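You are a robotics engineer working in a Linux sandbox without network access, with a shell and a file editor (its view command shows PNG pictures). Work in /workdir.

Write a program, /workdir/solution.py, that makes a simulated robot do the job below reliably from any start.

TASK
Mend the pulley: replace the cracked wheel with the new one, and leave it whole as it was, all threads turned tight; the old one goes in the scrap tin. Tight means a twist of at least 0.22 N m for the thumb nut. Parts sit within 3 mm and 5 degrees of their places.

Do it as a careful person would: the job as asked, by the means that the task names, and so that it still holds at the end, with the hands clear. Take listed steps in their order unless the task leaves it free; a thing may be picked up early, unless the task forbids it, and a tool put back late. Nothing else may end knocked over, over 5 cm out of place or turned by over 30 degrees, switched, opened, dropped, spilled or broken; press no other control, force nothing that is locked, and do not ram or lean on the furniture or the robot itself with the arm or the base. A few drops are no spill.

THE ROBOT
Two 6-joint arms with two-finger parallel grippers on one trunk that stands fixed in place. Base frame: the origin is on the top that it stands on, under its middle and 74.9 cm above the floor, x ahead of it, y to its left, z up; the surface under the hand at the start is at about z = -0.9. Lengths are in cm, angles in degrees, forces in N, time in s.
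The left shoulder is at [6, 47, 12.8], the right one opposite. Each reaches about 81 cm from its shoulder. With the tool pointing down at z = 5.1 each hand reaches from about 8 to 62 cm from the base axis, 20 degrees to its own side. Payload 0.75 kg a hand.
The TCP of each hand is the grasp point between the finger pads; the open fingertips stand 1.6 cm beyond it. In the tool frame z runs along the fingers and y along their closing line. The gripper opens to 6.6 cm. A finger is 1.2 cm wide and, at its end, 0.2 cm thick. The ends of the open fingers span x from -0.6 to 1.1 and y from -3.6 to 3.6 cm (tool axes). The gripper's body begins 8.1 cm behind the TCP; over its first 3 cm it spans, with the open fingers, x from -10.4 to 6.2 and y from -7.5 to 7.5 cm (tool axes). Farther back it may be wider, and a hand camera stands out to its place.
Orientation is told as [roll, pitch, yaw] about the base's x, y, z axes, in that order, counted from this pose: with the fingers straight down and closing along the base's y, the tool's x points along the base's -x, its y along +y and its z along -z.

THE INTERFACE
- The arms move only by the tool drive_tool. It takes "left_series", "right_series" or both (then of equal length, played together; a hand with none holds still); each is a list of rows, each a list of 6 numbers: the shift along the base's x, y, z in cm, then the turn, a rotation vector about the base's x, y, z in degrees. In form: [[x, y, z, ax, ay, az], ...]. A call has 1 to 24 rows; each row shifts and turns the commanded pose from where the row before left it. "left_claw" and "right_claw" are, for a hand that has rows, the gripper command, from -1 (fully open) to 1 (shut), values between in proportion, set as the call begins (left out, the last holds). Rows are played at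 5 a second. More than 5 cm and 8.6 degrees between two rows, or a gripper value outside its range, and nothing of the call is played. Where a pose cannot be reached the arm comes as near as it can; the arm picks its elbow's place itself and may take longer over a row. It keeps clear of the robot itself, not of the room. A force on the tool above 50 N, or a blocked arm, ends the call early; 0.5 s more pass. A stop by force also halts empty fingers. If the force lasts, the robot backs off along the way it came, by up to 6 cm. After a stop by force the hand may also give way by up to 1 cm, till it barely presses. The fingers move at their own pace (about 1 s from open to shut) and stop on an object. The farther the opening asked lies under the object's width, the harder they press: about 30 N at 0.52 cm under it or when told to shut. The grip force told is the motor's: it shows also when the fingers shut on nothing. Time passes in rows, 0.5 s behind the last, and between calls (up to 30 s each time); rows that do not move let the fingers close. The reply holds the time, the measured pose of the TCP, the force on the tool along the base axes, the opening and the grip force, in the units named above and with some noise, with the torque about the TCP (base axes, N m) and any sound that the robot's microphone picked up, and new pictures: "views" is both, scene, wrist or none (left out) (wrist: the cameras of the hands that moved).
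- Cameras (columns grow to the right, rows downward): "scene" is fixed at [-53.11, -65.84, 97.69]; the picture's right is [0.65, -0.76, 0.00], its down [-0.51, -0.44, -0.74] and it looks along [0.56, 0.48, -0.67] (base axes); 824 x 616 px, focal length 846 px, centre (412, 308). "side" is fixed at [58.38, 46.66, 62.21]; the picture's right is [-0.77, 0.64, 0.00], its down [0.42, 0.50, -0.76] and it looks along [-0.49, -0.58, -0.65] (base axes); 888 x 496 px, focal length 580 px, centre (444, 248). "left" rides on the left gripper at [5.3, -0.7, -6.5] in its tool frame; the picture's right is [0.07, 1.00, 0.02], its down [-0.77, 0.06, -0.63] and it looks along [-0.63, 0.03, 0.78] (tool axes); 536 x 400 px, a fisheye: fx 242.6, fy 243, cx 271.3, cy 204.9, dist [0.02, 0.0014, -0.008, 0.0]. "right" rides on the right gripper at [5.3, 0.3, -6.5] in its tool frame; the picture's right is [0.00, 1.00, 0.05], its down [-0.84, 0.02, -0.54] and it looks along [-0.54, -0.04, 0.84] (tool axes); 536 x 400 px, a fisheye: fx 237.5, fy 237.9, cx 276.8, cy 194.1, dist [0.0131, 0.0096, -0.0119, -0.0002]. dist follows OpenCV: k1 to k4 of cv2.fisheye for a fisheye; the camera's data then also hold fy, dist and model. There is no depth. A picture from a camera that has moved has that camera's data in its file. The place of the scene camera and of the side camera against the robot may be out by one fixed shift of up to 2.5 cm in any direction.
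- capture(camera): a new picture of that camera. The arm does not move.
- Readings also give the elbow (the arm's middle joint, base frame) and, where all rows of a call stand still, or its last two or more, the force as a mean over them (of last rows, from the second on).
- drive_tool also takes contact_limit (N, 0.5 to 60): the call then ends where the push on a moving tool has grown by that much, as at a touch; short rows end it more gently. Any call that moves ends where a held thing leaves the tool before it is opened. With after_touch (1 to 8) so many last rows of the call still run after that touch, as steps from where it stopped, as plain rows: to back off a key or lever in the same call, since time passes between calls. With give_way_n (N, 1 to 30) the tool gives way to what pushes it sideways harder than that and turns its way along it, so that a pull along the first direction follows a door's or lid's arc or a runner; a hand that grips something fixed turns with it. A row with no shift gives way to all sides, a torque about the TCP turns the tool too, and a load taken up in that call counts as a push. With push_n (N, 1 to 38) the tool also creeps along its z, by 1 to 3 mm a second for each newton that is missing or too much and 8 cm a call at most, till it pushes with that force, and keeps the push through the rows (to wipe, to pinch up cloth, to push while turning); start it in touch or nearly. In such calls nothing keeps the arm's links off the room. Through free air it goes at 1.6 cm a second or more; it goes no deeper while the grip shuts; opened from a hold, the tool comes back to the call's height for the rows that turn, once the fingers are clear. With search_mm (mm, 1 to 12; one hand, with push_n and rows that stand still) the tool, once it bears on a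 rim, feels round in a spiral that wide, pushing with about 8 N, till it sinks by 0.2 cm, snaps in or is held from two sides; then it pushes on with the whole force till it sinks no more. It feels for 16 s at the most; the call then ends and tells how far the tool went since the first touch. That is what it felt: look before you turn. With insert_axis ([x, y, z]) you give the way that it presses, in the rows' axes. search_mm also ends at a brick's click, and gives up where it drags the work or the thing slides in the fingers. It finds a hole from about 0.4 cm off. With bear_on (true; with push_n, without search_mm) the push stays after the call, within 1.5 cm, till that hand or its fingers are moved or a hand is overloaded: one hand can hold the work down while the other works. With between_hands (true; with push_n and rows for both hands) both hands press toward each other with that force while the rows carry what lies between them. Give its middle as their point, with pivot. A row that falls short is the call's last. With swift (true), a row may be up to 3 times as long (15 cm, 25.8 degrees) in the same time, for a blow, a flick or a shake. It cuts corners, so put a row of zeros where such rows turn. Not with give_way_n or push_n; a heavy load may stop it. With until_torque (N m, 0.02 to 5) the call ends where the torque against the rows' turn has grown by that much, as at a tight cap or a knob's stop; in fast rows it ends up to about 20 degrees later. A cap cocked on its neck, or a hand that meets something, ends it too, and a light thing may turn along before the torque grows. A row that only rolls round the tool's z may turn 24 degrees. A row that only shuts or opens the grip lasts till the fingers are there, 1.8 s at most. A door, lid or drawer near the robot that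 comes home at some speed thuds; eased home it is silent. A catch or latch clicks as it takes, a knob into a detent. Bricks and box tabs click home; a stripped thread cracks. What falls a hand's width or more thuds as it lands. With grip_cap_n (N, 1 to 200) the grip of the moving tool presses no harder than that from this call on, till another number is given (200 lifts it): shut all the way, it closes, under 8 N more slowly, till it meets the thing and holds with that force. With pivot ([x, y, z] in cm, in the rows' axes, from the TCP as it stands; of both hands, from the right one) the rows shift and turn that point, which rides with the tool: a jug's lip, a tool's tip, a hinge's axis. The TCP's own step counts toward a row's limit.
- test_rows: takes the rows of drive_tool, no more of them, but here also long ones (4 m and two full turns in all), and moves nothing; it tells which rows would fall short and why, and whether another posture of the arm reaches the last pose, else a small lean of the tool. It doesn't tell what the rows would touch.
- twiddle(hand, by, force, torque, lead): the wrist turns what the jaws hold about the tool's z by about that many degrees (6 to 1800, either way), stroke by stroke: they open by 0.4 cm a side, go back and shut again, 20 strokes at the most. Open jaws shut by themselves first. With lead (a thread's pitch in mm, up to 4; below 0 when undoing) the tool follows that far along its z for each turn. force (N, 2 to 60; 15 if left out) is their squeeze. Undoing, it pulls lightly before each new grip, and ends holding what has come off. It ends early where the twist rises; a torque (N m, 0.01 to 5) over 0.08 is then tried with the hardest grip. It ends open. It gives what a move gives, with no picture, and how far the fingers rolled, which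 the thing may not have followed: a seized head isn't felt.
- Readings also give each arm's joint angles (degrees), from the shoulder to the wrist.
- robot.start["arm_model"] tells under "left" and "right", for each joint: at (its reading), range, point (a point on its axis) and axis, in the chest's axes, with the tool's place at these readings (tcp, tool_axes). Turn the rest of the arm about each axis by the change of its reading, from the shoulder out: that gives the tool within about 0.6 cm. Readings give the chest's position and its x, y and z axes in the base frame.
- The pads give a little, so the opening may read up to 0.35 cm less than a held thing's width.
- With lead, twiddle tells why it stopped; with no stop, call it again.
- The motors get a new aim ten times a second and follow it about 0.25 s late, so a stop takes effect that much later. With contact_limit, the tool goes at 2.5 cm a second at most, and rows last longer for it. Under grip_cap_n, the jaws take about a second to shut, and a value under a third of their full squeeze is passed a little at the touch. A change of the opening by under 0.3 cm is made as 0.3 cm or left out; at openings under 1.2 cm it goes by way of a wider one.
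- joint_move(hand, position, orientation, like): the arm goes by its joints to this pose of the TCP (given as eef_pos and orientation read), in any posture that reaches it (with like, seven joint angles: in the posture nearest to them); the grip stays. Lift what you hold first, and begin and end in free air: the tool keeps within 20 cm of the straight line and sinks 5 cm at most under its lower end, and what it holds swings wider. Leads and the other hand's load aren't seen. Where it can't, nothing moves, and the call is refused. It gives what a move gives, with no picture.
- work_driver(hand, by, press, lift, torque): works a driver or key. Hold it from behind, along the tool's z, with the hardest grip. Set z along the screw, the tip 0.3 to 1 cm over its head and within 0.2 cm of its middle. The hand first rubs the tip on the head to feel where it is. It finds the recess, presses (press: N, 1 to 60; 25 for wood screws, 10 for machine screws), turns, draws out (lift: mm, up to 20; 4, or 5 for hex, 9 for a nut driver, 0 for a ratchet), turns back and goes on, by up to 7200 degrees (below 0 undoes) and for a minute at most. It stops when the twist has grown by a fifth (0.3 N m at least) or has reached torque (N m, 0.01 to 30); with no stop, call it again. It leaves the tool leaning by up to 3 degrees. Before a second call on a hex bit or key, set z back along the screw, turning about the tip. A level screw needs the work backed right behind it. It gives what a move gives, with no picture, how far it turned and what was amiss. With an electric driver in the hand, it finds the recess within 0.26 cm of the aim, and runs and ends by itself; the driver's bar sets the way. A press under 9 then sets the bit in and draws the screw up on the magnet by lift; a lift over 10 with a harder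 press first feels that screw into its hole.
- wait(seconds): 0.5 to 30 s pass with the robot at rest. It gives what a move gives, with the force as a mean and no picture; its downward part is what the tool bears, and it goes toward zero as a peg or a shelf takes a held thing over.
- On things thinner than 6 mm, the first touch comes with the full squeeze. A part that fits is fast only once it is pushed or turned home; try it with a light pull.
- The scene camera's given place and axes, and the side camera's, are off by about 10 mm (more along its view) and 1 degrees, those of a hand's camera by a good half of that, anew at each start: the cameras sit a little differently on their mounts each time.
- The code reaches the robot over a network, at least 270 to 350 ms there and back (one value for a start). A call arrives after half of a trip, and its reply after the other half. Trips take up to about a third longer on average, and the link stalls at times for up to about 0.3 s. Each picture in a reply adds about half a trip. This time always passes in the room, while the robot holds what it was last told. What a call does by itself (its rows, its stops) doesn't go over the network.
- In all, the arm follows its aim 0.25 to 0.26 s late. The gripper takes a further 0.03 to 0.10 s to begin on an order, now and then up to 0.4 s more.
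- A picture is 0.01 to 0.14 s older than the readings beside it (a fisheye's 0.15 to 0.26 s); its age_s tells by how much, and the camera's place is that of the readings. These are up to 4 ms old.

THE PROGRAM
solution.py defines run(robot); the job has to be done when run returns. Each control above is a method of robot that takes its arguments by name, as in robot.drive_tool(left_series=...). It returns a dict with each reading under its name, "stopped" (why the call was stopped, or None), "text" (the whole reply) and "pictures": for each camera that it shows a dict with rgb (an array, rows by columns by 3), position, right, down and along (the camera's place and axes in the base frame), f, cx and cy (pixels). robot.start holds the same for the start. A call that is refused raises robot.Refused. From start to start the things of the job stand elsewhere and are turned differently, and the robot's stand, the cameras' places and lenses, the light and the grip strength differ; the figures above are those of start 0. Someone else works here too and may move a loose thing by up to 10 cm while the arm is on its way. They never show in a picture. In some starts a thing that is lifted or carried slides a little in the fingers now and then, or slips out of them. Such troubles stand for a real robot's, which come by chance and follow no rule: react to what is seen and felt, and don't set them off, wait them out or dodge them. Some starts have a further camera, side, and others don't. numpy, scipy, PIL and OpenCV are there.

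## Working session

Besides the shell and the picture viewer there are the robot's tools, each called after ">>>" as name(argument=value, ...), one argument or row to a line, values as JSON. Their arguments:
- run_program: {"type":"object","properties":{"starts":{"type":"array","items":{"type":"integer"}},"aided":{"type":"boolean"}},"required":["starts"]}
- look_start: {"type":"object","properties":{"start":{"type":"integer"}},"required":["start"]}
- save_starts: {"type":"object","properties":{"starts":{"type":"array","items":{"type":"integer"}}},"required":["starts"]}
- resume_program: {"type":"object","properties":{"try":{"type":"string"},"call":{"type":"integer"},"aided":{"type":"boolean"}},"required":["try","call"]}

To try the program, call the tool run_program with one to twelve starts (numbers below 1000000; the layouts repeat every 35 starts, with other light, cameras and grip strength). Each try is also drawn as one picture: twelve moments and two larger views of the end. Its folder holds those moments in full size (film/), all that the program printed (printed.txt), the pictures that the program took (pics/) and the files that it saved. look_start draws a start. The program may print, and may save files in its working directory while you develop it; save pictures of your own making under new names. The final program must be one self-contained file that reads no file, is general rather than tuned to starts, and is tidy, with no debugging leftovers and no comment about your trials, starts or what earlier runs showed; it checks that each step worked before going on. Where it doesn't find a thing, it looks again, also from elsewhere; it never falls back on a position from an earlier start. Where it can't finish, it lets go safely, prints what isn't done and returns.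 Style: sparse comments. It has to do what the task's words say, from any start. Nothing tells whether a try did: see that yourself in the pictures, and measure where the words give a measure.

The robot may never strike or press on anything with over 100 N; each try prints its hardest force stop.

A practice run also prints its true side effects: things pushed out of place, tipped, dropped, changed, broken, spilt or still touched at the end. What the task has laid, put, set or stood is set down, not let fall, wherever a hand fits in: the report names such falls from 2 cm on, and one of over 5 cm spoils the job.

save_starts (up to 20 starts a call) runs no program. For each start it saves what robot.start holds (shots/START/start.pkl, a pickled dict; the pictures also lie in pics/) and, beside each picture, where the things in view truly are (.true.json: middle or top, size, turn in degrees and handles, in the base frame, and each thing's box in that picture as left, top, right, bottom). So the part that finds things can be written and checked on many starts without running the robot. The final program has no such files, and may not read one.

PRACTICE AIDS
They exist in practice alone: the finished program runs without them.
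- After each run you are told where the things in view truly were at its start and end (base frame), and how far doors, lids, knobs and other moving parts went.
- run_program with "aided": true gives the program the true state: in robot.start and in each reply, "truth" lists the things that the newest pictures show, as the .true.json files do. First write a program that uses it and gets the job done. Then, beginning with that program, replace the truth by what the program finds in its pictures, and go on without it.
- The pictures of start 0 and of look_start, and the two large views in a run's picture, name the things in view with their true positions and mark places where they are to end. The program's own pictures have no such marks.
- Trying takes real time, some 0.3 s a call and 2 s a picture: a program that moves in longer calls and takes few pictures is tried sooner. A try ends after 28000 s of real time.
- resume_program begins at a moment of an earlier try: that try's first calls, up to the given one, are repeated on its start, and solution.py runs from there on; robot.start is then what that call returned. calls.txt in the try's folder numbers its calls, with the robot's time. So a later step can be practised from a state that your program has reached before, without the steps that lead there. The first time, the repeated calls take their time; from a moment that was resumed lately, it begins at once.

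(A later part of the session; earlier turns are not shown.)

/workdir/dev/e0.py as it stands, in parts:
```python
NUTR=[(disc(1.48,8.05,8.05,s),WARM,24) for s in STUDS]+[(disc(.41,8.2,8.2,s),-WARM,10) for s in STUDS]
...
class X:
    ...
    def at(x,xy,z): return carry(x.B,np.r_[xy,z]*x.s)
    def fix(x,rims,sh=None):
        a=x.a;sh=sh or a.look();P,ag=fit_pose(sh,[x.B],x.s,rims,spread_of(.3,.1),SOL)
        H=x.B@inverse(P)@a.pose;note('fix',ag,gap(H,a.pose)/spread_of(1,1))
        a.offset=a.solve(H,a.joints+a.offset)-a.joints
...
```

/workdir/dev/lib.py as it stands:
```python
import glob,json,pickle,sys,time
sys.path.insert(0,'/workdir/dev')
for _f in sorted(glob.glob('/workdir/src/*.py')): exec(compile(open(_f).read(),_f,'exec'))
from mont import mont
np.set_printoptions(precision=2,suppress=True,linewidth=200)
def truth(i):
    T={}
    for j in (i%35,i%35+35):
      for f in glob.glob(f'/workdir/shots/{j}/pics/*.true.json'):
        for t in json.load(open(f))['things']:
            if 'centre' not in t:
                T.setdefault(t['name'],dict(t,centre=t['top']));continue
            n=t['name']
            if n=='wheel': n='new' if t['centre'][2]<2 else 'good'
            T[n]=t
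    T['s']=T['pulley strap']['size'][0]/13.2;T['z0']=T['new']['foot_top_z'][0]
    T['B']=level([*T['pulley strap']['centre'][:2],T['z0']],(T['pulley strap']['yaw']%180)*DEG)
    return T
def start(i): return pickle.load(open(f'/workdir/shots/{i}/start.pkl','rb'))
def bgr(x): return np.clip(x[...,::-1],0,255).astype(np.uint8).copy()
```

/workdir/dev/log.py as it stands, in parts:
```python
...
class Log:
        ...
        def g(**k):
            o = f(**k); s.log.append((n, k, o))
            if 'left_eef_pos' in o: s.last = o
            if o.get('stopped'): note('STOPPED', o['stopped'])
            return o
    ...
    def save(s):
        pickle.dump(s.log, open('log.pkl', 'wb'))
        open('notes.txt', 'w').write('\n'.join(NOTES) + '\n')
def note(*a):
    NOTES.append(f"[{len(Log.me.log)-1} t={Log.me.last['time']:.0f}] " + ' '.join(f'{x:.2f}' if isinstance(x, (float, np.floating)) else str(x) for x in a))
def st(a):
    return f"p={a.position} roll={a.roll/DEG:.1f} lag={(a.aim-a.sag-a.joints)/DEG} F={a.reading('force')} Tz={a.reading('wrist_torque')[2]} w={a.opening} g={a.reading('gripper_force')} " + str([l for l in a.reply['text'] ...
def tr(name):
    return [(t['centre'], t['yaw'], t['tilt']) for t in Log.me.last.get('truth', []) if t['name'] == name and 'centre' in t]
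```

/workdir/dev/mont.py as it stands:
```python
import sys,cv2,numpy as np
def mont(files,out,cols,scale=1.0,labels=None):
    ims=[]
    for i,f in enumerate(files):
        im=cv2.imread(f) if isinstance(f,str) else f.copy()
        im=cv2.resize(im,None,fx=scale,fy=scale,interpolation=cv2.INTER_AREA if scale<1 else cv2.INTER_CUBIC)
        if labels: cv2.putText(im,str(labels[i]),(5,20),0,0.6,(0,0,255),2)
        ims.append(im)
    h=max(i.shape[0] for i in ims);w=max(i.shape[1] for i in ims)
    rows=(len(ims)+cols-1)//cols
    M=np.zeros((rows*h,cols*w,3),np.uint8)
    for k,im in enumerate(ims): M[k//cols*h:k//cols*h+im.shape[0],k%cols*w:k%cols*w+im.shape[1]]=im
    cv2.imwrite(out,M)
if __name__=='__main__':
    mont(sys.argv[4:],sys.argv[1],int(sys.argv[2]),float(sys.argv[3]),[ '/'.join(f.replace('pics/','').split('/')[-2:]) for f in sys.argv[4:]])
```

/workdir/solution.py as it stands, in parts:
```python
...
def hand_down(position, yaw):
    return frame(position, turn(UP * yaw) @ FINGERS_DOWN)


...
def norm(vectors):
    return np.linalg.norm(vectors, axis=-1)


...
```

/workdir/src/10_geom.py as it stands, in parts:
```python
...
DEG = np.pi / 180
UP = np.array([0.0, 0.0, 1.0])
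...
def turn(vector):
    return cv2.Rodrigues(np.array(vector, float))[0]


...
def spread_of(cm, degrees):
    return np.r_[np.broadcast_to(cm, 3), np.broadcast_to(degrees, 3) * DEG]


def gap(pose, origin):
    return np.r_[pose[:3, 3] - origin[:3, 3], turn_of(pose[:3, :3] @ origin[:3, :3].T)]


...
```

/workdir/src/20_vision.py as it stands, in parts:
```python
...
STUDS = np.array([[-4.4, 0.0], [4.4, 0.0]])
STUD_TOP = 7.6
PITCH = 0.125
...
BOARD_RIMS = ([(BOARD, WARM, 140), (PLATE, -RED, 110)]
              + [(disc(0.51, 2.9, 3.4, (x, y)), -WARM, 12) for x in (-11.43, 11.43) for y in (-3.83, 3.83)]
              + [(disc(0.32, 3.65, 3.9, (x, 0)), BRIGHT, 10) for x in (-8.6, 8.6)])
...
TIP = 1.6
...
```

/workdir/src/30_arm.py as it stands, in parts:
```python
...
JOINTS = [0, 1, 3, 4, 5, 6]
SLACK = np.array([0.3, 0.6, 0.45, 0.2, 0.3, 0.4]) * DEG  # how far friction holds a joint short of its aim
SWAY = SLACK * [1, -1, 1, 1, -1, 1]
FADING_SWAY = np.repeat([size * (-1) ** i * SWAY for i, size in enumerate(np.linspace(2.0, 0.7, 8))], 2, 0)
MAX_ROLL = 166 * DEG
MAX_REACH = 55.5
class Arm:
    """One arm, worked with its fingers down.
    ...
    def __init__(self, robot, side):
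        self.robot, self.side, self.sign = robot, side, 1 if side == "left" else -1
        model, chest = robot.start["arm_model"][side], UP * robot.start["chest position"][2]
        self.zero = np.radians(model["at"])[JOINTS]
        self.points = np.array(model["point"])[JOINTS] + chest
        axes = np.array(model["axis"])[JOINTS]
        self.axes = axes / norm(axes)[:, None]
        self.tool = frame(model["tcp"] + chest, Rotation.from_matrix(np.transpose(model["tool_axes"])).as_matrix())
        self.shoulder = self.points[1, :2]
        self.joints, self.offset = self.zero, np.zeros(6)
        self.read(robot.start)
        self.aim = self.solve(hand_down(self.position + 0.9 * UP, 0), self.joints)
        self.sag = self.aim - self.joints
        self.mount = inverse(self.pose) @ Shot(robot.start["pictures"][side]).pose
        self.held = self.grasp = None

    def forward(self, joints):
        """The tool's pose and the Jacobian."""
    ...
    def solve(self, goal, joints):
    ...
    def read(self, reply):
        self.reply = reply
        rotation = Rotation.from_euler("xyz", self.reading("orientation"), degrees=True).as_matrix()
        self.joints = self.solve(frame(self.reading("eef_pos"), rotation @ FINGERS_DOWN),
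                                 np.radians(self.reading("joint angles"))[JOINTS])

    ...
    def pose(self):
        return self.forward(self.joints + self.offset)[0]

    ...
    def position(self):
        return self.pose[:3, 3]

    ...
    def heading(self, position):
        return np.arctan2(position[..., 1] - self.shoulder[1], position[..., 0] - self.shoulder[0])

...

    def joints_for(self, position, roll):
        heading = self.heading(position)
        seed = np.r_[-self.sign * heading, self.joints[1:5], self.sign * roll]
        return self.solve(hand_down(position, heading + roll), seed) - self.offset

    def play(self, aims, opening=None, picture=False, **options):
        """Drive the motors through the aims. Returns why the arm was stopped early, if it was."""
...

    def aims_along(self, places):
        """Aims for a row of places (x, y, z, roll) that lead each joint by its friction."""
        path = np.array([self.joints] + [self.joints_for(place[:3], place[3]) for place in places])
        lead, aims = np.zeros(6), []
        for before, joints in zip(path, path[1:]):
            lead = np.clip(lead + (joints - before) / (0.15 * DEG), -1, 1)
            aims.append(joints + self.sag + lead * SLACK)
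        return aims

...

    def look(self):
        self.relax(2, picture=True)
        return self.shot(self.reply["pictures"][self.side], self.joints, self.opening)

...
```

```bash
cd /workdir && python - <<'E'
import pickle,numpy as np,glob
np.set_printoptions(precision=2,suppress=True,linewidth=200)
O=[pickle.load(open(f,'rb')) for f in sorted(glob.glob('runs/010*/out.pkl'))]
sg=np.array([1,-1,1,1,-1,1])
for k in O[0]:
    print(k);A=[np.array(o[k]) for o in O]
    if k in('stair','ramp'):
        print(np.hstack([(A[0][:,:1]-O[0]['roll'][-1][0])]+[(a[:,6:]-o['roll'][-1][6:])*sg for a,o in zip(A,O)]))
    else: print(np.hstack([a[:,:6]-a[:,6:] for a in A]))
E
head -3 runs/010_start0/notes.txt | cut -c1-200; tail -3 runs/010_start0/notes.txt
```

```text
roll
[[ 0.21 -0.73 -0.76 -0.08 -0.35  0.87  0.17 -1.43 -0.75  0.2   0.39  0.39]
 [-0.02 -0.74 -0.57 -0.13 -0.24  0.49  0.29 -1.51 -0.26 -0.15  0.22  0.49]
 [-0.12 -0.99 -0.26  0.28 -0.25  0.45  0.32 -1.37 -0.85 -0.2   0.22  0.77]
 [ 0.09 -0.89 -0.24 -0.09 -0.71  0.46  0.1  -1.16 -1.08  0.39  0.64  0.39]
 [ 0.06 -0.8  -0.39  0.2  -0.76  0.41  0.34 -1.2  -1.1   0.07  0.7   0.71]
 [ 0.18 -0.96 -0.52 -0.21 -0.36  0.74  0.17 -1.34 -0.8   0.17  0.35  0.46]]
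stair
[[ 0.15 -0.   -0.04 -0.07  0.    0.28 -0.   -0.   -0.   -0.    0.   -0.    0.1 ]
 [ 0.3   0.12  0.01 -0.01  0.    0.39  0.02  0.13  0.    0.02  0.    0.02  0.23]
 [ 0.45  0.31 -0.03 -0.03  0.    0.3   0.21  0.25 -0.03  0.17  0.2   0.6   0.31]
 [ 0.6   0.36  0.11  0.34  0.61  0.64  0.55  0.5  -0.05  0.21  0.2   0.57  0.67]
 [ 0.75  0.6   0.35  0.68  0.61  1.04  0.67  0.5  -0.06  0.21  0.81  0.58  0.66]
 [ 0.9   0.79  0.42  0.7   0.6   1.    0.86  0.59 -0.05  0.21  0.81  0.58  0.65]
 [ 1.05  0.91  0.64  0.86  0.9   1.24  1.03  0.79  0.28  0.45  0.9   0.79  0.93]
 [ 1.2   1.07  0.87  0.98  1.1   1.34  1.04  0.93  0.57  0.76  1.1   1.02  1.13]
 [ 1.35  1.32  0.99  1.26  1.1   1.5   1.29  1.13  0.66  0.82  1.1   1.09  1.23]
 [ 1.5   1.58  1.04  1.23  1.09  1.54  1.55  1.21  0.81  0.97  1.19  1.3   1.39]
 [ 1.35  1.6   1.04  1.24  1.09  1.54  1.57  1.25  0.81  1.07  1.19  1.4   1.43]
 [ 1.2   1.58  1.04  1.23  1.09  1.54  1.55  1.24  0.85  1.14  1.19  1.52  1.42]
 [ 1.05  1.42  1.05  1.3   1.09  1.58  1.39  1.22  0.82  1.1   1.    0.91  1.34]
 [ 0.9   1.19  1.04  1.25  1.    1.34  1.28  1.21  0.84  1.13  1.    0.92  1.34]
 [ 0.75  1.09  1.04  1.25  1.    1.34  1.08  0.98  0.87  1.2   1.    0.95  1.2 ]
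 [ 0.6   1.04  0.99  0.78  0.5   0.61  1.04  0.87  0.88  0.63  0.81  0.17  1.14]
 [ 0.45  0.84  1.04  0.91  0.5   0.79  0.94  0.69  0.86  0.6   0.8   0.26  0.95]
 [ 0.3   0.64  1.05  0.89  0.5   0.75  0.74  0.62  0.86  0.44  0.6   0.19  0.42]
 [ 0.15  0.51  1.01  0.65 -0.    0.44  0.61  0.45  0.81  0.37  0.5   0.16  0.27]
 [ 0.    0.18  0.86  0.38  0.1   0.12  0.26  0.4   0.62  0.18  0.1  -0.15  0.29]
 [-0.15  0.12  0.56  0.02 -0.2  -0.24  0.16  0.25  0.53  0.09  0.1  -0.24  0.13]
 [-0.3  -0.07  0.59  0.05 -0.2  -0.24  0.17  0.23  0.19 -0.12 -0.3  -0.51  0.07]
 [-0.45 -0.12  0.58  0.04 -0.2  -0.24  0.02  0.07  0.24 -0.09 -0.4  -0.53 -0.06]
 [-0.6  -0.31  0.12 -0.3  -0.51 -0.52 -0.12 -0.14  0.2  -0.14 -0.41 -0.44 -0.28]
 [-0.75 -0.48  0.17 -0.22 -0.51 -0.59 -0.19 -0.23 -0.05 -0.36 -0.81 -0.81 -0.31]
 [-0.9  -0.72  0.03 -0.38 -0.51 -0.61 -0.43 -0.39 -0.07 -0.37 -0.81 -0.8  -0.46]
 [-1.05 -0.76 -0.24 -0.75 -0.72 -1.11 -0.44 -0.68 -0.15 -0.37 -0.82 -0.82 -0.76]
 [-1.2  -1.03 -0.27 -0.73 -1.02 -1.04 -0.66 -0.74 -0.52 -0.72 -1.23 -1.09 -0.77]
 [-1.35 -1.   -0.28 -0.74 -1.23 -1.04 -0.7  -0.88 -0.64 -0.91 -1.33 -1.25 -0.9 ]
 [-1.5  -1.24 -0.68 -1.09 -1.44 -1.39 -0.91 -1.08 -0.67 -0.92 -1.34 -1.22 -1.09]]
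ramp
[[ 2.    1.89  1.67  1.79  1.67  1.89  2.03  1.89  1.19  1.26  1.68  1.43  2.08]
 [ 2.    1.88  1.85  2.15  1.77  2.19  2.19  1.93  1.25  1.3   1.77  1.62  2.1 ]
 [ 2.    1.88  1.85  2.15  1.77  2.19  2.19  1.93  1.25  1.3   1.77  1.62  2.1 ]
 [-2.   -1.93 -0.89 -1.07 -1.76 -1.44 -1.45 -1.72 -1.32 -1.55 -1.88 -1.97 -1.68]
 [-2.   -1.94 -0.89 -1.08 -1.77 -1.44 -1.56 -1.75 -1.32 -1.54 -1.88 -1.97 -1.71]
 [-2.   -1.94 -0.89 -1.08 -1.77 -1.44 -1.56 -1.75 -1.32 -1.54 -1.88 -1.97 -1.71]
 [ 3.    2.85  2.55  2.52  2.71  2.74  2.92  2.71  2.28  2.23  2.82  2.6   2.63]
 [ 3.    2.81  2.65  2.67  2.81  2.98  2.85  2.71  2.37  2.37  2.81  2.75  2.62]
 [ 3.    2.81  2.65  2.67  2.81  2.98  2.85  2.71  2.37  2.37  2.81  2.75  2.62]
 [-3.   -2.85 -1.81 -1.95 -2.77 -2.5  -2.76 -2.82 -2.17 -2.27 -2.86 -2.87 -2.6 ]
 [-3.   -2.85 -1.84 -1.99 -2.77 -2.51 -2.87 -2.83 -2.17 -2.29 -2.87 -2.89 -2.71]
 [-3.   -2.85 -1.84 -1.99 -2.77 -2.51 -2.87 -2.83 -2.17 -2.29 -2.87 -2.89 -2.71]]
sag
[[ 0.21 -0.68 -0.72 -0.21 -0.45  0.6   0.08 -1.47 -0.9   0.27  0.08  0.29]
 [ 0.27 -0.8  -1.94 -0.21  0.79  0.56  0.19 -1.64 -0.98 -0.03  0.22  0.56]
 [ 0.37 -0.29 -0.67 -0.21 -0.31  1.03 -0.08 -1.29 -0.55  0.49  0.24  0.21]
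 [ 0.64  0.03 -0.64 -0.32 -0.41  1.12  0.21 -0.71 -0.96  0.28  0.57  0.46]
 [ 0.55 -0.01 -0.64 -0.32 -0.47  1.42  0.05 -1.16 -0.48  0.28  0.15  0.48]
 [ 0.29 -0.7  -0.55 -0.22 -0.57  0.9   0.06 -1.54 -0.34  0.08  0.08  0.3 ]]
stop
[[ 0.48 -0.89 -0.37 -0.42 -0.06  0.77 -0.03 -1.42 -0.67  0.28  0.29  0.21]
 [ 0.46 -1.17 -0.64 -0.16  0.15  1.1  -0.02 -0.87 -0.81 -0.22  0.31  0.94]
 [ 0.46 -1.17 -0.65 -0.16  0.17  1.1  -0.02 -0.87 -0.81 -0.22  0.31  0.94]]
roll2
[[ 0.1  -0.67 -0.61 -0.12 -0.45  0.47  0.15 -1.37 -0.75  0.18  0.22  0.44]
 [ 0.16 -0.69 -0.76 -0.08  0.05  0.65  0.26 -1.5  -0.54 -0.04  0.2   0.52]
 [ 0.01 -0.8  -0.55  0.22 -0.28  0.59  0.25 -1.34 -0.57 -0.12  0.57  0.66]
 [ 0.16 -0.69 -0.48 -0.02 -0.62  0.82  0.06 -1.33 -0.7   0.43  0.3   0.31]
 [ 0.15 -0.82 -0.79  0.14 -0.34  0.31  0.22 -1.09 -1.19  0.08  0.79  0.46]
 [ 0.25 -0.63 -0.91 -0.17 -0.2   0.8   0.05 -1.78 -0.03  0.18  0.    0.41]]
jm
[[ 0.1  -0.38 -1.25 -0.14  0.43  0.42 -0.19 -1.35 -1.07 -0.06  0.09  0.63]]
roll3
[[ 0.   -1.18 -0.57  0.03 -0.21  0.15  0.11 -1.07 -0.77 -0.12 -0.13  0.06]
 [ 0.3  -1.12 -0.61 -0.18 -0.16  0.42  0.01 -1.02 -0.52  0.02 -0.1   0.07]
 [ 0.02 -1.09 -0.54  0.    0.13  0.04  0.09 -1.22 -0.2  -0.18  0.03 -0.09]
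 [ 0.03 -1.06 -0.38  0.05 -0.38  0.18  0.05 -0.72 -1.05  0.07  0.04  0.07]
 [-0.1  -1.18 -0.86  0.14  0.18  0.07 -0.02 -1.22 -0.44  0.2  -0.01  0.01]
 [ 0.07 -0.79 -0.87  0.04  0.    0.09 -0.06 -0.97 -0.89  0.1   0.08 -0.08]]
[86 t=165] None
[100 t=210] time: 210.3
left_eef_pos: [19.92, 4.34, 15.06]
right_elbow: [-3.59, -54.5, 40.91]
chest position: [0.01, 0.0, 12.8]
chest axes: [[1.0, 0.0, 0.0], [0.0, 1.0, 0.0], [0.0, 0.0, 1.0]]
```

```bash
cd /workdir && python - <<'E'
import sys;sys.path.insert(0,'/workdir/dev')
from lib import *
class R:pass
r=R();r.start=start(0);a=Arm(r,'left')
O=[pickle.load(open(f,'rb')) for f in sorted(glob.glob('runs/010*/out.pkl'))]
def cart(row):
    H=a.forward(row[:6]*DEG)[0];g=gap(a.forward(row[6:]*DEG)[0],H)/spread_of(1,1);Rz=turn(UP*a.heading(H[:3,3]))
    return np.r_[g[:3]@Rz,g[3:]@Rz]
for k in O[0]:
    if k in('stop','jm'):continue
    print(k);print(np.hstack([np.array([cart(x) for x in o[k]]) for o in O]))
E
```

```text
roll
[[-0.43  0.14 -0.97 -0.08  1.84 -0.65 -0.15  0.2  -1.52  0.2   1.8  -0.25]
 [-0.3  -0.06 -0.89 -0.12  1.55 -0.48  0.02  0.18 -1.33 -0.14  1.55 -0.19]
 [-0.17  0.   -0.92  0.29  1.51 -0.61 -0.25  0.18 -1.52 -0.19  2.   -0.42]
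 [-0.33  0.04 -0.83 -0.09  1.84 -0.36 -0.2   0.21 -1.48  0.4   1.6  -0.35]
 [-0.41  0.11 -0.84  0.2   1.95 -0.38 -0.19  0.29 -1.52  0.07  1.59 -0.38]
 [-0.33  0.07 -1.04 -0.2   1.85 -0.53 -0.17  0.2  -1.48  0.17  1.79 -0.32]]
stair
[[-0.19  0.25 -1.08 -0.05  1.69 -0.55 -0.16  0.37 -1.52  0.32  1.94 -0.24]
 [-0.16  0.32 -1.11  0.1   1.74 -0.68 -0.14  0.43 -1.57  0.46  2.09 -0.26]
 [-0.16  0.34 -1.18  0.25  1.99 -0.7   0.01  0.44 -1.71  0.42  1.84 -0.29]
 [-0.19  0.26 -1.3  -0.21  2.03 -0.35  0.    0.41 -1.79  0.56  2.09 -0.21]
 [-0.19  0.24 -1.32 -0.06  1.88 -0.47  0.03  0.37 -1.83  0.1   2.22 -0.15]
 [-0.19  0.26 -1.32  0.09  2.02 -0.5   0.04  0.47 -1.88  0.25  2.37 -0.27]
 [-0.16  0.23 -1.27 -0.05  1.86 -0.44  0.02  0.45 -1.78  0.3   2.22 -0.2 ]
 [-0.17  0.21 -1.19 -0.1   1.8  -0.57 -0.02  0.44 -1.75  0.25  2.16 -0.13]
 [-0.22  0.18 -1.28  0.05  1.95 -0.6  -0.01  0.46 -1.75  0.41  2.21 -0.25]
 [-0.18  0.15 -1.27  0.2   2.   -0.63  0.01  0.53 -1.75  0.46  2.15 -0.18]
 [-0.2  -0.03 -1.23  0.06  1.85 -0.6  -0.01  0.33 -1.76  0.31  2.01 -0.15]
 [-0.22 -0.19 -1.19 -0.09  1.7  -0.57 -0.02  0.17 -1.72  0.17  1.76 -0.13]
 [-0.25 -0.23 -1.17 -0.24  1.56 -0.55 -0.23  0.08 -1.69  0.2   2.22 -0.2 ]
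 [-0.33 -0.19 -1.11 -0.3   1.61 -0.41 -0.26 -0.09 -1.65  0.06  2.07 -0.18]
 [-0.35 -0.28 -1.07 -0.44  1.47 -0.49 -0.3  -0.08 -1.61 -0.09  1.92 -0.05]
 [-0.41 -0.24 -0.83 -0.1   1.63 -0.54 -0.34 -0.09 -1.27 -0.04  1.98 -0.02]
 [-0.43 -0.25 -0.82 -0.25  1.38 -0.42 -0.31 -0.12 -1.23 -0.19  1.73  0.  ]
 [-0.45 -0.26 -0.75 -0.4   1.24 -0.39 -0.28 -0.16 -1.11 -0.12  1.48 -0.47]
 [-0.46 -0.16 -0.62 -0.05  1.19 -0.45 -0.28 -0.16 -1.07 -0.17  1.34 -0.45]
 [-0.47 -0.1  -0.56 -0.3   1.24 -0.43 -0.32 -0.16 -1.08  0.08  1.49 -0.42]
 [-0.45 -0.12 -0.57 -0.14  1.4  -0.5  -0.33 -0.2  -1.07 -0.07  1.44 -0.4 ]
 [-0.48 -0.14 -0.52 -0.29  1.25 -0.27 -0.34 -0.22 -1.19  0.18  1.69 -0.47]
 [-0.49 -0.27 -0.47 -0.44  1.1  -0.35 -0.38 -0.23 -1.12  0.13  1.54 -0.45]
 [-0.45 -0.19 -0.62 -0.29  1.35 -0.32 -0.34 -0.23 -1.08 -0.01  1.29 -0.43]
 [-0.52 -0.22 -0.58 -0.43  1.3  -0.2  -0.38 -0.19 -1.12  0.24  1.54 -0.41]
 [-0.48 -0.2  -0.57 -0.58  1.15 -0.17 -0.39 -0.24 -1.09  0.1   1.39 -0.39]
 [-0.5  -0.26 -0.55 -0.52  1.4  -0.15 -0.41 -0.17 -1.11 -0.05  1.34 -0.37]
 [-0.5  -0.12 -0.55 -0.37  1.24 -0.12 -0.36 -0.15 -1.18  0.21  1.48 -0.35]
 [-0.51 -0.24 -0.51 -0.31  1.09 -0.2  -0.35 -0.18 -1.14  0.17  1.42 -0.34]
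 [-0.49 -0.15 -0.59 -0.25  1.33 -0.18 -0.35 -0.19 -1.12  0.02  1.27 -0.32]]
ramp
[[-0.26  0.27 -1.2   0.11  2.06 -0.46 -0.01  0.39 -1.73  0.46  2.42 -0.19]
 [-0.32  0.24 -1.25  0.02  1.95 -0.26  0.03  0.33 -1.7   0.37  2.21 -0.19]
 [-0.32  0.24 -1.25  0.02  1.95 -0.26  0.03  0.33 -1.7   0.37  2.21 -0.19]
 [-0.57 -0.05 -0.63 -0.43  1.12 -0.01 -0.38 -0.06 -1.17  0.07  1.54 -0.27]
 [-0.56 -0.04 -0.63 -0.42  1.12 -0.11 -0.38 -0.04 -1.17  0.07  1.54 -0.27]
 [-0.56 -0.04 -0.63 -0.42  1.12 -0.11 -0.38 -0.04 -1.17  0.07  1.54 -0.27]
 [-0.18  0.29 -1.16  0.07  2.05 -0.53  0.06  0.49 -1.65  0.34  2.11 -0.43]
 [-0.16  0.28 -1.15 -0.01  1.84 -0.53  0.05  0.49 -1.65  0.35  2.01 -0.43]
 [-0.16  0.28 -1.15 -0.01  1.84 -0.53  0.05  0.49 -1.65  0.35  2.01 -0.43]
 [-0.64 -0.11 -0.63 -0.42  1.25 -0.4  -0.47  0.02 -1.18  0.06  1.57 -0.1 ]
 [-0.63 -0.11 -0.63 -0.42  1.25 -0.5  -0.47  0.03 -1.17  0.06  1.57 -0.2 ]
 [-0.63 -0.11 -0.63 -0.42  1.25 -0.5  -0.47  0.03 -1.17  0.06  1.57 -0.2 ]]
sag
[[-0.44  0.09 -0.92 -0.2   1.85 -0.36 -0.31  0.16 -1.63  0.27  2.29 -0.25]
 [-0.26  0.19 -1.78 -0.2   1.95 -0.31 -0.14  0.17 -2.08 -0.03  2.39 -0.37]
 [-0.42  0.17 -0.53 -0.18  1.27 -0.6  -0.13  0.11 -1.11  0.48  1.6  -0.42]
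 [-0.47  0.18 -0.31 -0.29  1.02 -0.38 -0.26  0.18 -0.8   0.27  1.1  -0.33]
 [-0.6   0.16 -0.27 -0.23  1.12 -0.66 -0.45  0.09 -0.72  0.22  1.5  -0.62]
 [-0.21  0.15 -0.84 -0.22  1.82 -0.65  0.25  0.07 -1.39  0.08  1.8  -0.22]]
roll2
[[-0.4   0.04 -0.84 -0.11  1.72 -0.35 -0.2   0.18 -1.47  0.18  1.9  -0.32]
 [-0.29  0.1  -0.95 -0.06  1.41 -0.49 -0.11  0.19 -1.46 -0.03  1.83 -0.25]
 [-0.31  0.08 -0.92  0.22  1.62 -0.62  0.    0.16 -1.35 -0.1   1.33 -0.39]
 [-0.4   0.12 -0.8  -0.01  1.78 -0.66 -0.15  0.2  -1.41  0.43  1.74 -0.32]
 [-0.44  0.17 -1.06  0.14  1.95 -0.19 -0.2   0.2  -1.49  0.08  1.5  -0.25]
 [-0.44  0.14 -0.98 -0.16  1.75 -0.53  0.05  0.1  -1.43  0.18  1.8  -0.39]]
roll3
[[-0.29  0.01 -1.23  0.04  1.95 -0.16 -0.33  0.04 -1.25 -0.13  1.97  0.07]
 [-0.28  0.17 -1.21 -0.18  1.89 -0.1  -0.22  0.02 -1.08  0.03  1.64 -0.06]
 [-0.15  0.01 -1.15  0.    1.51 -0.03 -0.04  0.01 -1.07 -0.18  1.39  0.2 ]
 [-0.26  0.04 -1.04  0.05  1.82 -0.16 -0.42  0.07 -1.12  0.07  1.74 -0.03]
 [-0.28 -0.03 -1.38  0.14  1.85 -0.19 -0.16  0.06 -1.2   0.2   1.68 -0.06]
 [-0.34  0.07 -1.08  0.04  1.65 -0.03 -0.33 -0.01 -1.23  0.1   1.78  0.  ]]
```

```bash
cd /workdir
python - <<'E'
s=open('/workdir/src/30_arm.py').read()
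s=s.replace('''SLACK = np.array([0.3, 0.6, 0.45, 0.2, 0.3, 0.4]) * DEG  # how far friction holds a joint short of its aim
SWAY = SLACK * [1, -1, 1, 1, -1, 1]
FADING_SWAY = np.repeat([size * (-1) ** i * SWAY for i, size in enumerate(np.linspace(2.0, 0.7, 8))], 2, 0)
''','''SLACK = np.array([0.22, 0.65, 0.45, 0.0, 0.15, 0.2]) * DEG  # how far friction holds a joint short of its aim
SAG = np.array([0.0, -1.0, -0.6, 0.0, 0.0, 0.0]) * DEG
''')
a=s.index('    def aims_along');b=s.index('    def look')
s=s[:a]+'''    def follow(self, places, learn=0.0, **options):
        """Pass through places (x, y, z, roll), leading each joint by its friction.

        In free air, learn is the part of the remaining error that later moves allow for.
        """
        goal, aims = self.joints_for(self.place), []
        for place in places:
            before, goal = goal, self.joints_for(place)
            self.lead = np.clip(self.lead + (goal - before) / (0.1 * DEG), -1, 1)
            aims.append(goal + self.sag + self.lead * SLACK)
        self.place = np.array(places[-1])
        stopped = self.play(aims, **options)
        if stopped:
            self.place, self.lead = np.r_[self.position, self.roll], np.zeros(6)
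        else:
            jacobian = self.forward(goal)[1]
            error = np.clip(jacobian @ (goal - self.joints), -spread_of(1.2, 2), spread_of(1.2, 2))
            self.sag = self.sag + learn * np.linalg.solve(jacobian, error * [1, 1, 1, 0.5, 0.5, 0.5])
        return stopped

    def go(self, position, roll=None, step=2.2, learn=0.9, **options):
        """Move in a straight line, starting and stopping softly."""
        way = np.r_[position, self.place[3] if roll is None else roll] - self.place
        count = 1 + int(max(norm(way[:3]) / step, abs(way[3]) / (14 * DEG)) + min(norm(way[:3]), 1))
        parts = (1 - np.cos(np.linspace(0, np.pi, count + 1)[1:])) / 2
        return self.follow(self.place + parts[:, None] * way, learn, **options)

    def above(self, position, height):
        """A point on a slanting approach, along which no joint has to turn back."""
        heading = self.heading(position)
        return position + height * np.array([-0.25 * np.sin(heading), 0.25 * np.cos(heading), 1])

    def creep(self, position, heights=(1.3, 0.9, 0.55, 0.25, 0.0)):
        """Come down exactly onto a point in short steps, each correcting the last."""
        for height in heights:
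            self.go(self.above(position, height), step=0.5, learn=0.7)

    def relax(self, rows=1, **options):
        """Stay where the hand is, without pushing."""
        self.place, self.lead = np.r_[self.position, self.roll], np.zeros(6)
        return self.play([self.joints + self.sag] * rows, **options)

'''+s[b:]
s=s.replace('''    def joints_for(self, position, roll):
        heading = self.heading(position)
        seed = np.r_[-self.sign * heading, self.joints[1:5], self.sign * roll]
        return self.solve(hand_down(position, heading + roll), seed) - self.offset''','''    def joints_for(self, place):
        heading = self.heading(place)
        seed = np.r_[-self.sign * heading, self.joints[1:5], self.sign * place[3]]
        return self.solve(hand_down(place[:3], heading + place[3]), seed) - self.offset''')
s=s.replace('''        self.sag = self.aim - self.joints
''','''        self.sag, self.lead = self.aim - self.joints, np.zeros(6)
        self.place = np.r_[self.position, self.roll]
''')
s=s.replace("        self.relax(2, picture=True)\n","        self.play([self.aim] * 2, picture=True)\n")
open('/workdir/src/30_arm.py','w').write(s)
v=open('/workdir/src/20_vision.py').read().replace('STUD_TOP = 7.6','STUD_TOP = 7.92');open('/workdir/src/20_vision.py','w').write(v)
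E
cat > dev/e3.py <<'E'

def run(robot):
    r=Log(robot)
    try:
        x=X(r);a=x.a
        def spin(deg,rate=22,**k):
            n=int(np.ceil(abs(deg)/rate));up=np.linalg.solve(a.forward(a.joints)[1],[0,0,1,0,0,0])
            return a.play([a.aim+(up*deg/360*.125*k.get('hold',0)+np.eye(6)[5]*a.sign*deg*DEG)*(i+1)/n for i in range(n)])
        for k in(0,1):
            p=x.at(STUDS[k],6.6+.55)+TIP*UP
            a.go(np.r_[a.position[:2],p[2]+4]);a.go(p+4*UP,-10*DEG,opening=4.8);x.fix(BOARD_RIMS+NUTR)
            for rep in range(4):
                g=p+np.r_[np.random.randn(2)*.3,2.5];a.go(a.above(g,2.2));E=[]
                for h in(1.3,.9,.55,.25,0):
                    a.creep(g,[h]);E.append((a.position-a.above(g,h))@turn(UP*a.heading(p)))
                a.go(g-.3*UP,learn=0);E.append((a.position-g+.3*UP)@turn(UP*a.heading(p)))
                note('creep',*E,a.pose[:2,2]/DEG)
            a.creep(p+1.3*UP,(.55,.25,0));a.go(p,step=.5);note('down',p,st(a))
            a.relax(opening=0);note('grip',st(a),tr('thumb nut'))
            if k==0:
                for j in range(4):spin(1);note('loosen',st(a),tr('thumb nut'))
            spin(160);note('loose',st(a),tr('thumb nut'))
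            if k==0:
                spin(-130);note('back',st(a),tr('thumb nut'))
                for j in range(32):spin(-3 if j<24 else -6);note('tight',st(a),tr('thumb nut'))
            else:
                spin(-300);note('fast',st(a),tr('thumb nut'))
                for j in range(3):a.play([a.aim]*3);note('still',st(a),tr('thumb nut'))
            a.play([a.aim],opening=4.8);a.relax();note('open',st(a),tr('thumb nut'));a.go(a.position+4*UP)
    except Exception: traceback.print_exc()
    finally: r.save()
E
cat src/*.py dev/log.py dev/e0.py dev/e3.py > solution.py; python -c "import solution"
```

```text
(no output)
```

>>> run_program(
  starts=[0,1,23,10],
  aided=true,
)

```text
start 0: the program ran to its end; ended at 181 s after 135 calls; force stops 0; side effects: none; picture: runs/011_start0/film.png
truly, at the start (base frame, cm): wheel middle [18.5, 4.8, 3.9], turned -97.0 degrees; wheel middle [2.1, -14.7, -0.2], turned -59.0 degrees; pulley strap middle [18.0, 0.2, 5.4], turned -97.0 degrees; thumb nut middle [18.5, 4.8, 6.8], turned -97.0 degrees; thumb nut middle [17.4, -4.3, 6.8], turned -97.0 degrees; cracked wheel middle [17.4, -4.3, 3.9], turned -97.0 degrees; scrap tin top [14.3, -25.1, -0.6], turned -7.0 degrees; leaflet middle [45.5, 0.9, 12.6], turned -109.0 degrees; scrap tin middle [14.3, -25.1, 0.4], turned -7.0 degrees
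truly, at the end (base frame, cm): wheel middle [18.5, 4.8, 3.9], turned -97.0 degrees; wheel middle [2.1, -14.7, -0.2], turned -59.0 degrees; pulley strap middle [18.0, 0.2, 5.4], turned -97.0 degrees; thumb nut middle [18.5, 4.8, 6.8], turned -130.0 degrees; thumb nut middle [17.4, -4.3, 6.8], turned -120.0 degrees; cracked wheel middle [17.4, -4.3, 3.9], turned -97.0 degrees; scrap tin top [14.3, -25.1, -0.6], turned -7.0 degrees; leaflet middle [45.5, 0.9, 12.6], turned -109.0 degrees; scrap tin middle [14.3, -25.1, 0.4], turned -7.0 degrees

start 1: the program ran to its end; ended at 186 s after 135 calls; force stops 0; side effects: none; picture: runs/011_start1/film.png
truly, at the start (base frame, cm): wheel middle [17.0, 8.2, 4.1], turned -90.0 degrees; wheel middle [10.5, -11.8, 0.4], turned -64.0 degrees; pulley strap middle [17.0, 4.1, 5.4], turned -90.0 degrees; thumb nut middle [17.0, 8.2, 6.6], turned -90.0 degrees; thumb nut middle [17.0, 0.0, 6.6], turned -90.0 degrees; cracked wheel middle [17.0, 0.0, 4.1], turned -90.0 degrees; scrap tin top [32.5, -26.3, 0.1], turned -66.0 degrees; leaflet middle [48.3, 10.4, 12.8], turned -99.0 degrees; scrap tin middle [32.5, -26.3, 1.1], turned -66.0 degrees
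truly, at the end (base frame, cm): wheel middle [17.0, 8.2, 4.1], turned -90.0 degrees; wheel middle [10.5, -11.8, 0.4], turned -64.0 degrees; pulley strap middle [17.0, 4.1, 5.4], turned -90.0 degrees; thumb nut middle [17.0, 8.2, 6.6], turned -110.0 degrees; thumb nut middle [17.0, 0.0, 6.6], turned -108.0 degrees; cracked wheel middle [17.0, 0.0, 4.1], turned -90.0 degrees; scrap tin top [32.5, -26.3, 0.1], turned -66.0 degrees; leaflet middle [48.3, 10.4, 12.8], turned -99.0 degrees; scrap tin middle [32.5, -26.3, 1.1], turned -66.0 degrees

start 23: the program ran to its end; ended at 189 s after 135 calls; force stops 0; side effects: none; picture: runs/011_start23/film.png
truly, at the start (base frame, cm): wheel middle [31.4, -7.2, 0.3], turned -148.0 degrees; wheel middle [15.5, -6.0, 4.1], turned 94.0 degrees; pulley strap middle [15.8, -10.4, 5.5], turned 94.0 degrees; thumb nut middle [16.1, -14.7, 6.8], turned 94.0 degrees; thumb nut middle [15.5, -6.0, 6.8], turned 94.0 degrees; cracked wheel middle [16.1, -14.7, 4.1], turned 94.0 degrees; scrap tin top [21.6, 17.3, -0.1], turned 165.0 degrees; scrap tin middle [21.6, 17.3, 0.8], turned 165.0 degrees
truly, at the end (base frame, cm): wheel middle [31.4, -7.2, 0.3], turned -148.0 degrees; wheel middle [15.5, -6.0, 4.1], turned 94.0 degrees; pulley strap middle [15.8, -10.4, 5.5], turned 94.0 degrees; thumb nut middle [16.1, -14.7, 6.8], turned 67.0 degrees; thumb nut middle [15.5, -6.0, 6.8], turned 72.0 degrees; cracked wheel middle [16.1, -14.7, 4.1], turned 94.0 degrees; scrap tin top [21.6, 17.3, -0.1], turned 165.0 degrees; scrap tin middle [21.6, 17.3, 0.8], turned 165.0 degrees; leaflet middle [-20.1, -9.5, 13.5], turned 94.0 degrees

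start 10: the program ran to its end; ended at 187 s after 135 calls; force stops 0; side effects: none; picture: runs/011_start10/film.png
truly, at the start (base frame, cm): wheel middle [17.9, 11.0, 4.9], turned -84.0 degrees; wheel middle [33.0, -9.1, 0.7], turned 52.0 degrees; pulley strap middle [18.4, 6.3, 6.5], turned -84.0 degrees; thumb nut middle [17.9, 11.0, 7.9], turned -84.0 degrees; thumb nut middle [18.9, 1.6, 7.9], turned -84.0 degrees; cracked wheel middle [18.9, 1.6, 4.9], turned -84.0 degrees; scrap tin top [19.0, -25.6, 0.2], turned -115.0 degrees; leaflet middle [52.1, 7.2, 13.6], turned -82.0 degrees; scrap tin middle [19.0, -25.6, 1.2], turned -115.0 degrees
truly, at the end (base frame, cm): wheel middle [17.9, 11.0, 4.9], turned -84.0 degrees; wheel middle [33.0, -9.1, 0.7], turned 52.0 degrees; pulley strap middle [18.4, 6.3, 6.5], turned -84.0 degrees; thumb nut middle [17.9, 11.0, 7.9], turned -84.0 degrees; thumb nut middle [18.9, 1.6, 7.9], turned -84.0 degrees; cracked wheel middle [18.9, 1.6, 4.9], turned -84.0 degrees; scrap tin top [19.0, -25.6, 0.2], turned -115.0 degrees; scrap tin middle [19.0, -25.6, 1.2], turned -115.0 degrees; leaflet middle [52.1, 7.2, 13.6], turned -82.0 degrees
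```

```bash
cd /workdir && python - <<'E'
import re,numpy as np
np.set_printoptions(precision=2,suppress=True,linewidth=220)
C=[]
for s in(0,1,23,10):
    print('start',s);row=[]
    for l in open(f'runs/011_start{s}/notes.txt'):
        k=l.split()[2]
        if k=='creep':C.append([float(v) for v in re.findall(r'-?\d+\.\d*',l.split('creep')[1])])
        elif k in('cal','fix','view','mount'):
            if s==10:print(l[:130].strip())
        elif 'Tz=' in l and k!='down':
            row.append('%s %s:%s/%s'%(k[:2] if k!='tight' else '',round(float(re.search(r'roll=(\S+)',l)[1])),re.search(r'Tz=(\S+)',l)[1],','.join(re.findall(r'\], (-?\d+)\.0',l)))+(' w'+re.search(r' w=(\S+ g=\S+)',l)[1] if k in('grip','fast') else ''))
    print(' '.join(row))
C=np.array(C);print(C.mean(0));print(C.std(0));print(np.abs(C).max(0))
E
```

```text
start 0
gr -10:0.02/-97,-97 w3.0 g=30.1 lo -10:-0.22/-97,-96 lo -9:-0.19/-97,-96 lo -8:-0.19/-97,-94 lo -7:-0.19/-97,-93 lo 153:-0.15/-97,66 ba 25:0.1/-97,-62  21:0.1/-97,-66  18:0.11/-97,-69  15:0.13/-97,-72  12:0.1/-97,-75  9:0.13/-97,-78  6:0.1/-97,-81  3:0.1/-97,-84  0:0.07/-97,-87  -3:0.14/-97,-90  -6:0.2/-97,-93  -8:0.24/-97,-95  -11:0.31/-97,-98  -14:0.35/-97,-101  -17:0.44/-97,-104  -20:0.53/-97,-107  -22:0.6/-97,-109  -26:0.71/-97,-112  -28:0.85/-97,-115  -31:0.88/-97,-116  -34:0.76/-97,-117  -38:0.76/-97,-117  -40:0.68/-97,-117  -44:0.66/-97,-118  -47:0.58/-97,-118  -53:0.62/-97,-118  -58:0.85/-97,-118  -64:0.82/-97,-120  -71:0.53/-97,-120  -77:0.47/-97,-120  -83:0.68/-97,-120  -89:0.44/-97,-120  -96:0.48/-97,-120 op -96:0.01/-97,-120 gr -10:-0.03/-97,-120 w2.96 g=30.0 lo 149:-0.15/62,-120 fa -150:0.0/-130,-120 w0.0 g=23.3 st -150:0.03/-130,-120 st -150:0.01/-130,-120 st -150:0.02/-130,-120 op -149:-0.04/-130,-120
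start 1
gr -10:0.22/-90,-90 w2.66 g=33.2 lo -10:-0.17/-90,-90 lo -9:-0.17/-90,-89 lo -8:-0.2/-90,-88 lo -7:-0.2/-90,-87 lo 153:-0.08/-90,73 ba 25:0.07/-90,-56  21:0.1/-90,-59  18:0.06/-90,-62  15:0.04/-90,-65  12:0.1/-90,-68  9:0.11/-90,-71  6:0.11/-90,-74  3:0.06/-90,-77  0:0.11/-90,-80  -3:0.1/-90,-84  -6:0.19/-90,-86  -9:0.18/-90,-89  -12:0.21/-90,-92  -15:0.27/-90,-95  -17:0.39/-90,-98  -20:0.42/-90,-101  -23:0.45/-90,-103  -26:0.49/-90,-103  -29:0.4/-90,-103  -32:0.33/-90,-104  -35:0.32/-90,-104  -38:0.29/-90,-104  -42:0.21/-90,-104  -44:0.38/-90,-104  -46:0.53/-90,-104  -53:0.6/-90,-107  -59:0.5/-90,-107  -66:0.27/-90,-108  -72:0.38/-90,-108  -77:0.43/-90,-108  -84:0.03/-90,-108  -90:0.11/-90,-108  -96:0.11/-90,-108 op -96:0.11/-90,-108 gr -10:0.13/-90,-108 w2.66 g=32.5 lo 149:-0.07/69,-108 fa -151:-0.04/-110,-108 w0.0 g=25.3 st -151:-0.06/-110,-108 st -151:-0.04/-110,-108 st -151:-0.02/-110,-108 op -151:0.01/-110,-108
start 23
gr -10:-0.02/94,94 w2.83 g=33.1 lo -10:-0.24/95,94 lo -9:-0.27/96,94 lo -8:-0.24/97,94 lo -7:-0.21/98,94 lo 153:-0.11/-103,94 ba 25:0.12/129,94  21:0.13/125,94  18:0.07/122,94  15:0.09/120,94  12:0.08/117,94  9:0.1/114,94  6:0.08/111,94  4:0.07/108,94  0:0.08/104,94  -3:0.13/102,94  -5:0.16/99,94  -8:0.24/96,94  -11:0.23/93,94  -14:0.29/90,94  -17:0.38/87,94  -20:0.46/85,94  -23:0.58/82,94  -25:0.68/79,94  -28:0.71/77,94  -31:0.68/77,94  -34:0.58/76,94  -38:0.48/76,94  -40:0.56/76,94  -44:0.65/76,94  -46:0.74/75,94  -52:0.92/74,94  -58:0.84/72,94  -65:0.55/71,94  -71:0.69/71,94  -76:0.74/71,94  -82:0.87/70,94  -89:0.63/67,94  -95:0.6/67,94 op -96:0.07/67,94 gr -10:0.04/67,94 w2.83 g=33.4 lo 149:-0.07/67,-107 fa -151:-0.02/67,72 w0.0 g=26.2 st -151:0.01/67,72 st -151:-0.01/67,72 st -151:0.01/67,72 op -151:0.1/67,72
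start 10
[5 t=12] mount 0.97
[8 t=19] view 0.97 p=[18.37  6.16 13.89] roll=-0.1 lag=[ 0.21  0.67  0.28  0.   -0.   -0.13] F=[0.9, -0.8, 3.4] Tz=0.1 w=6.6 g=0.0
[10 t=23] view 0.93 p=[18.3   6.36 13.6 ] roll=79.7 lag=[ 0.19  0.24  0.65 -0.01 -0.45  0.39] F=[0.0, 0.2, 0.4] Tz=-0.09 w=6.6 g=0
[12 t=28] view 0.95 p=[18.27  6.35 13.64] roll=-80.0 lag=[ 0.23  0.4   0.47 -0.05 -0.43 -0.1 ] F=[-1.0, 0.1, -0.2] Tz=0.07 w=6.6 g
[14 t=31] view 0.47 p=[18.24  6.44 13.66] roll=-160.1 lag=[ 0.21  0.09  0.75 -0.03 -0.61 -0.02] F=[-1.6, 3.1, -3.2] Tz=0.07 w=6.6
[14 t=31] cal 86.92 [ 0.05  2.17  0.47 -1.1  -2.    0.58] [-0.02 -0.4   0.34  0.    0.    0.05]
[17 t=37] fix 0.93 [ 0.05  0.43 -0.57  0.21  0.15 -0.19]
[94 t=131] fix 0.94 [-0.06 -1.23 -0.29  0.14  0.21 -0.12]
gr -10:0.06/-84,-84 w0.0 g=25.9 lo -10:-0.09/-84,-84 lo -8:-0.09/-84,-84 lo -8:-0.09/-84,-84 lo -6:-0.08/-84,-84 lo 153:-0.05/-84,-84 ba 24:0.09/-84,-84  21:0.1/-84,-84  18:0.07/-84,-84  15:0.08/-84,-84  12:0.09/-84,-84  9:0.08/-84,-84  6:0.11/-84,-84  3:0.09/-84,-84  0:0.11/-84,-84  -3:0.13/-84,-84  -6:0.12/-84,-84  -9:0.11/-84,-84  -12:0.1/-84,-84  -15:0.08/-84,-84  -18:0.1/-84,-84  -21:0.1/-84,-84  -24:0.08/-84,-84  -27:0.11/-84,-84  -30:0.1/-84,-84  -33:0.07/-84,-84  -36:0.11/-84,-84  -39:0.14/-84,-84  -42:0.08/-84,-84  -45:0.1/-84,-84  -48:0.12/-84,-84  -54:0.1/-84,-84  -60:0.11/-84,-84  -66:0.14/-84,-84  -72:0.1/-84,-84  -78:0.06/-84,-84  -84:0.08/-84,-84  -90:0.12/-84,-84  -96:0.11/-84,-84 op -96:-0.01/-84,-84 gr -10:0.06/-84,-84 w0.0 g=0.0 lo 149:-0.12/-84,-84 fa -150:0.08/-84,-84 w0.0 g=26.1 st -150:0.11/-84,-84 st -150:0.06/-84,-84 st -150:0.07/-84,-84 op -150:0.06/-84,-84
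[ 0.05  0.04 -0.03  0.02  0.02 -0.   -0.02  0.02 -0.06 -0.01 -0.   -0.02 -0.    0.   -0.02  0.01 -0.03  0.02 -0.02  0.03]
[0.07 0.07 0.15 0.05 0.07 0.11 0.06 0.06 0.12 0.05 0.04 0.09 0.06 0.06 0.09 0.05 0.05 0.09 0.1  0.19]
[0.17 0.18 0.51 0.14 0.19 0.38 0.17 0.17 0.49 0.11 0.07 0.3  0.13 0.13 0.17 0.15 0.12 0.31 0.18 0.67]
```

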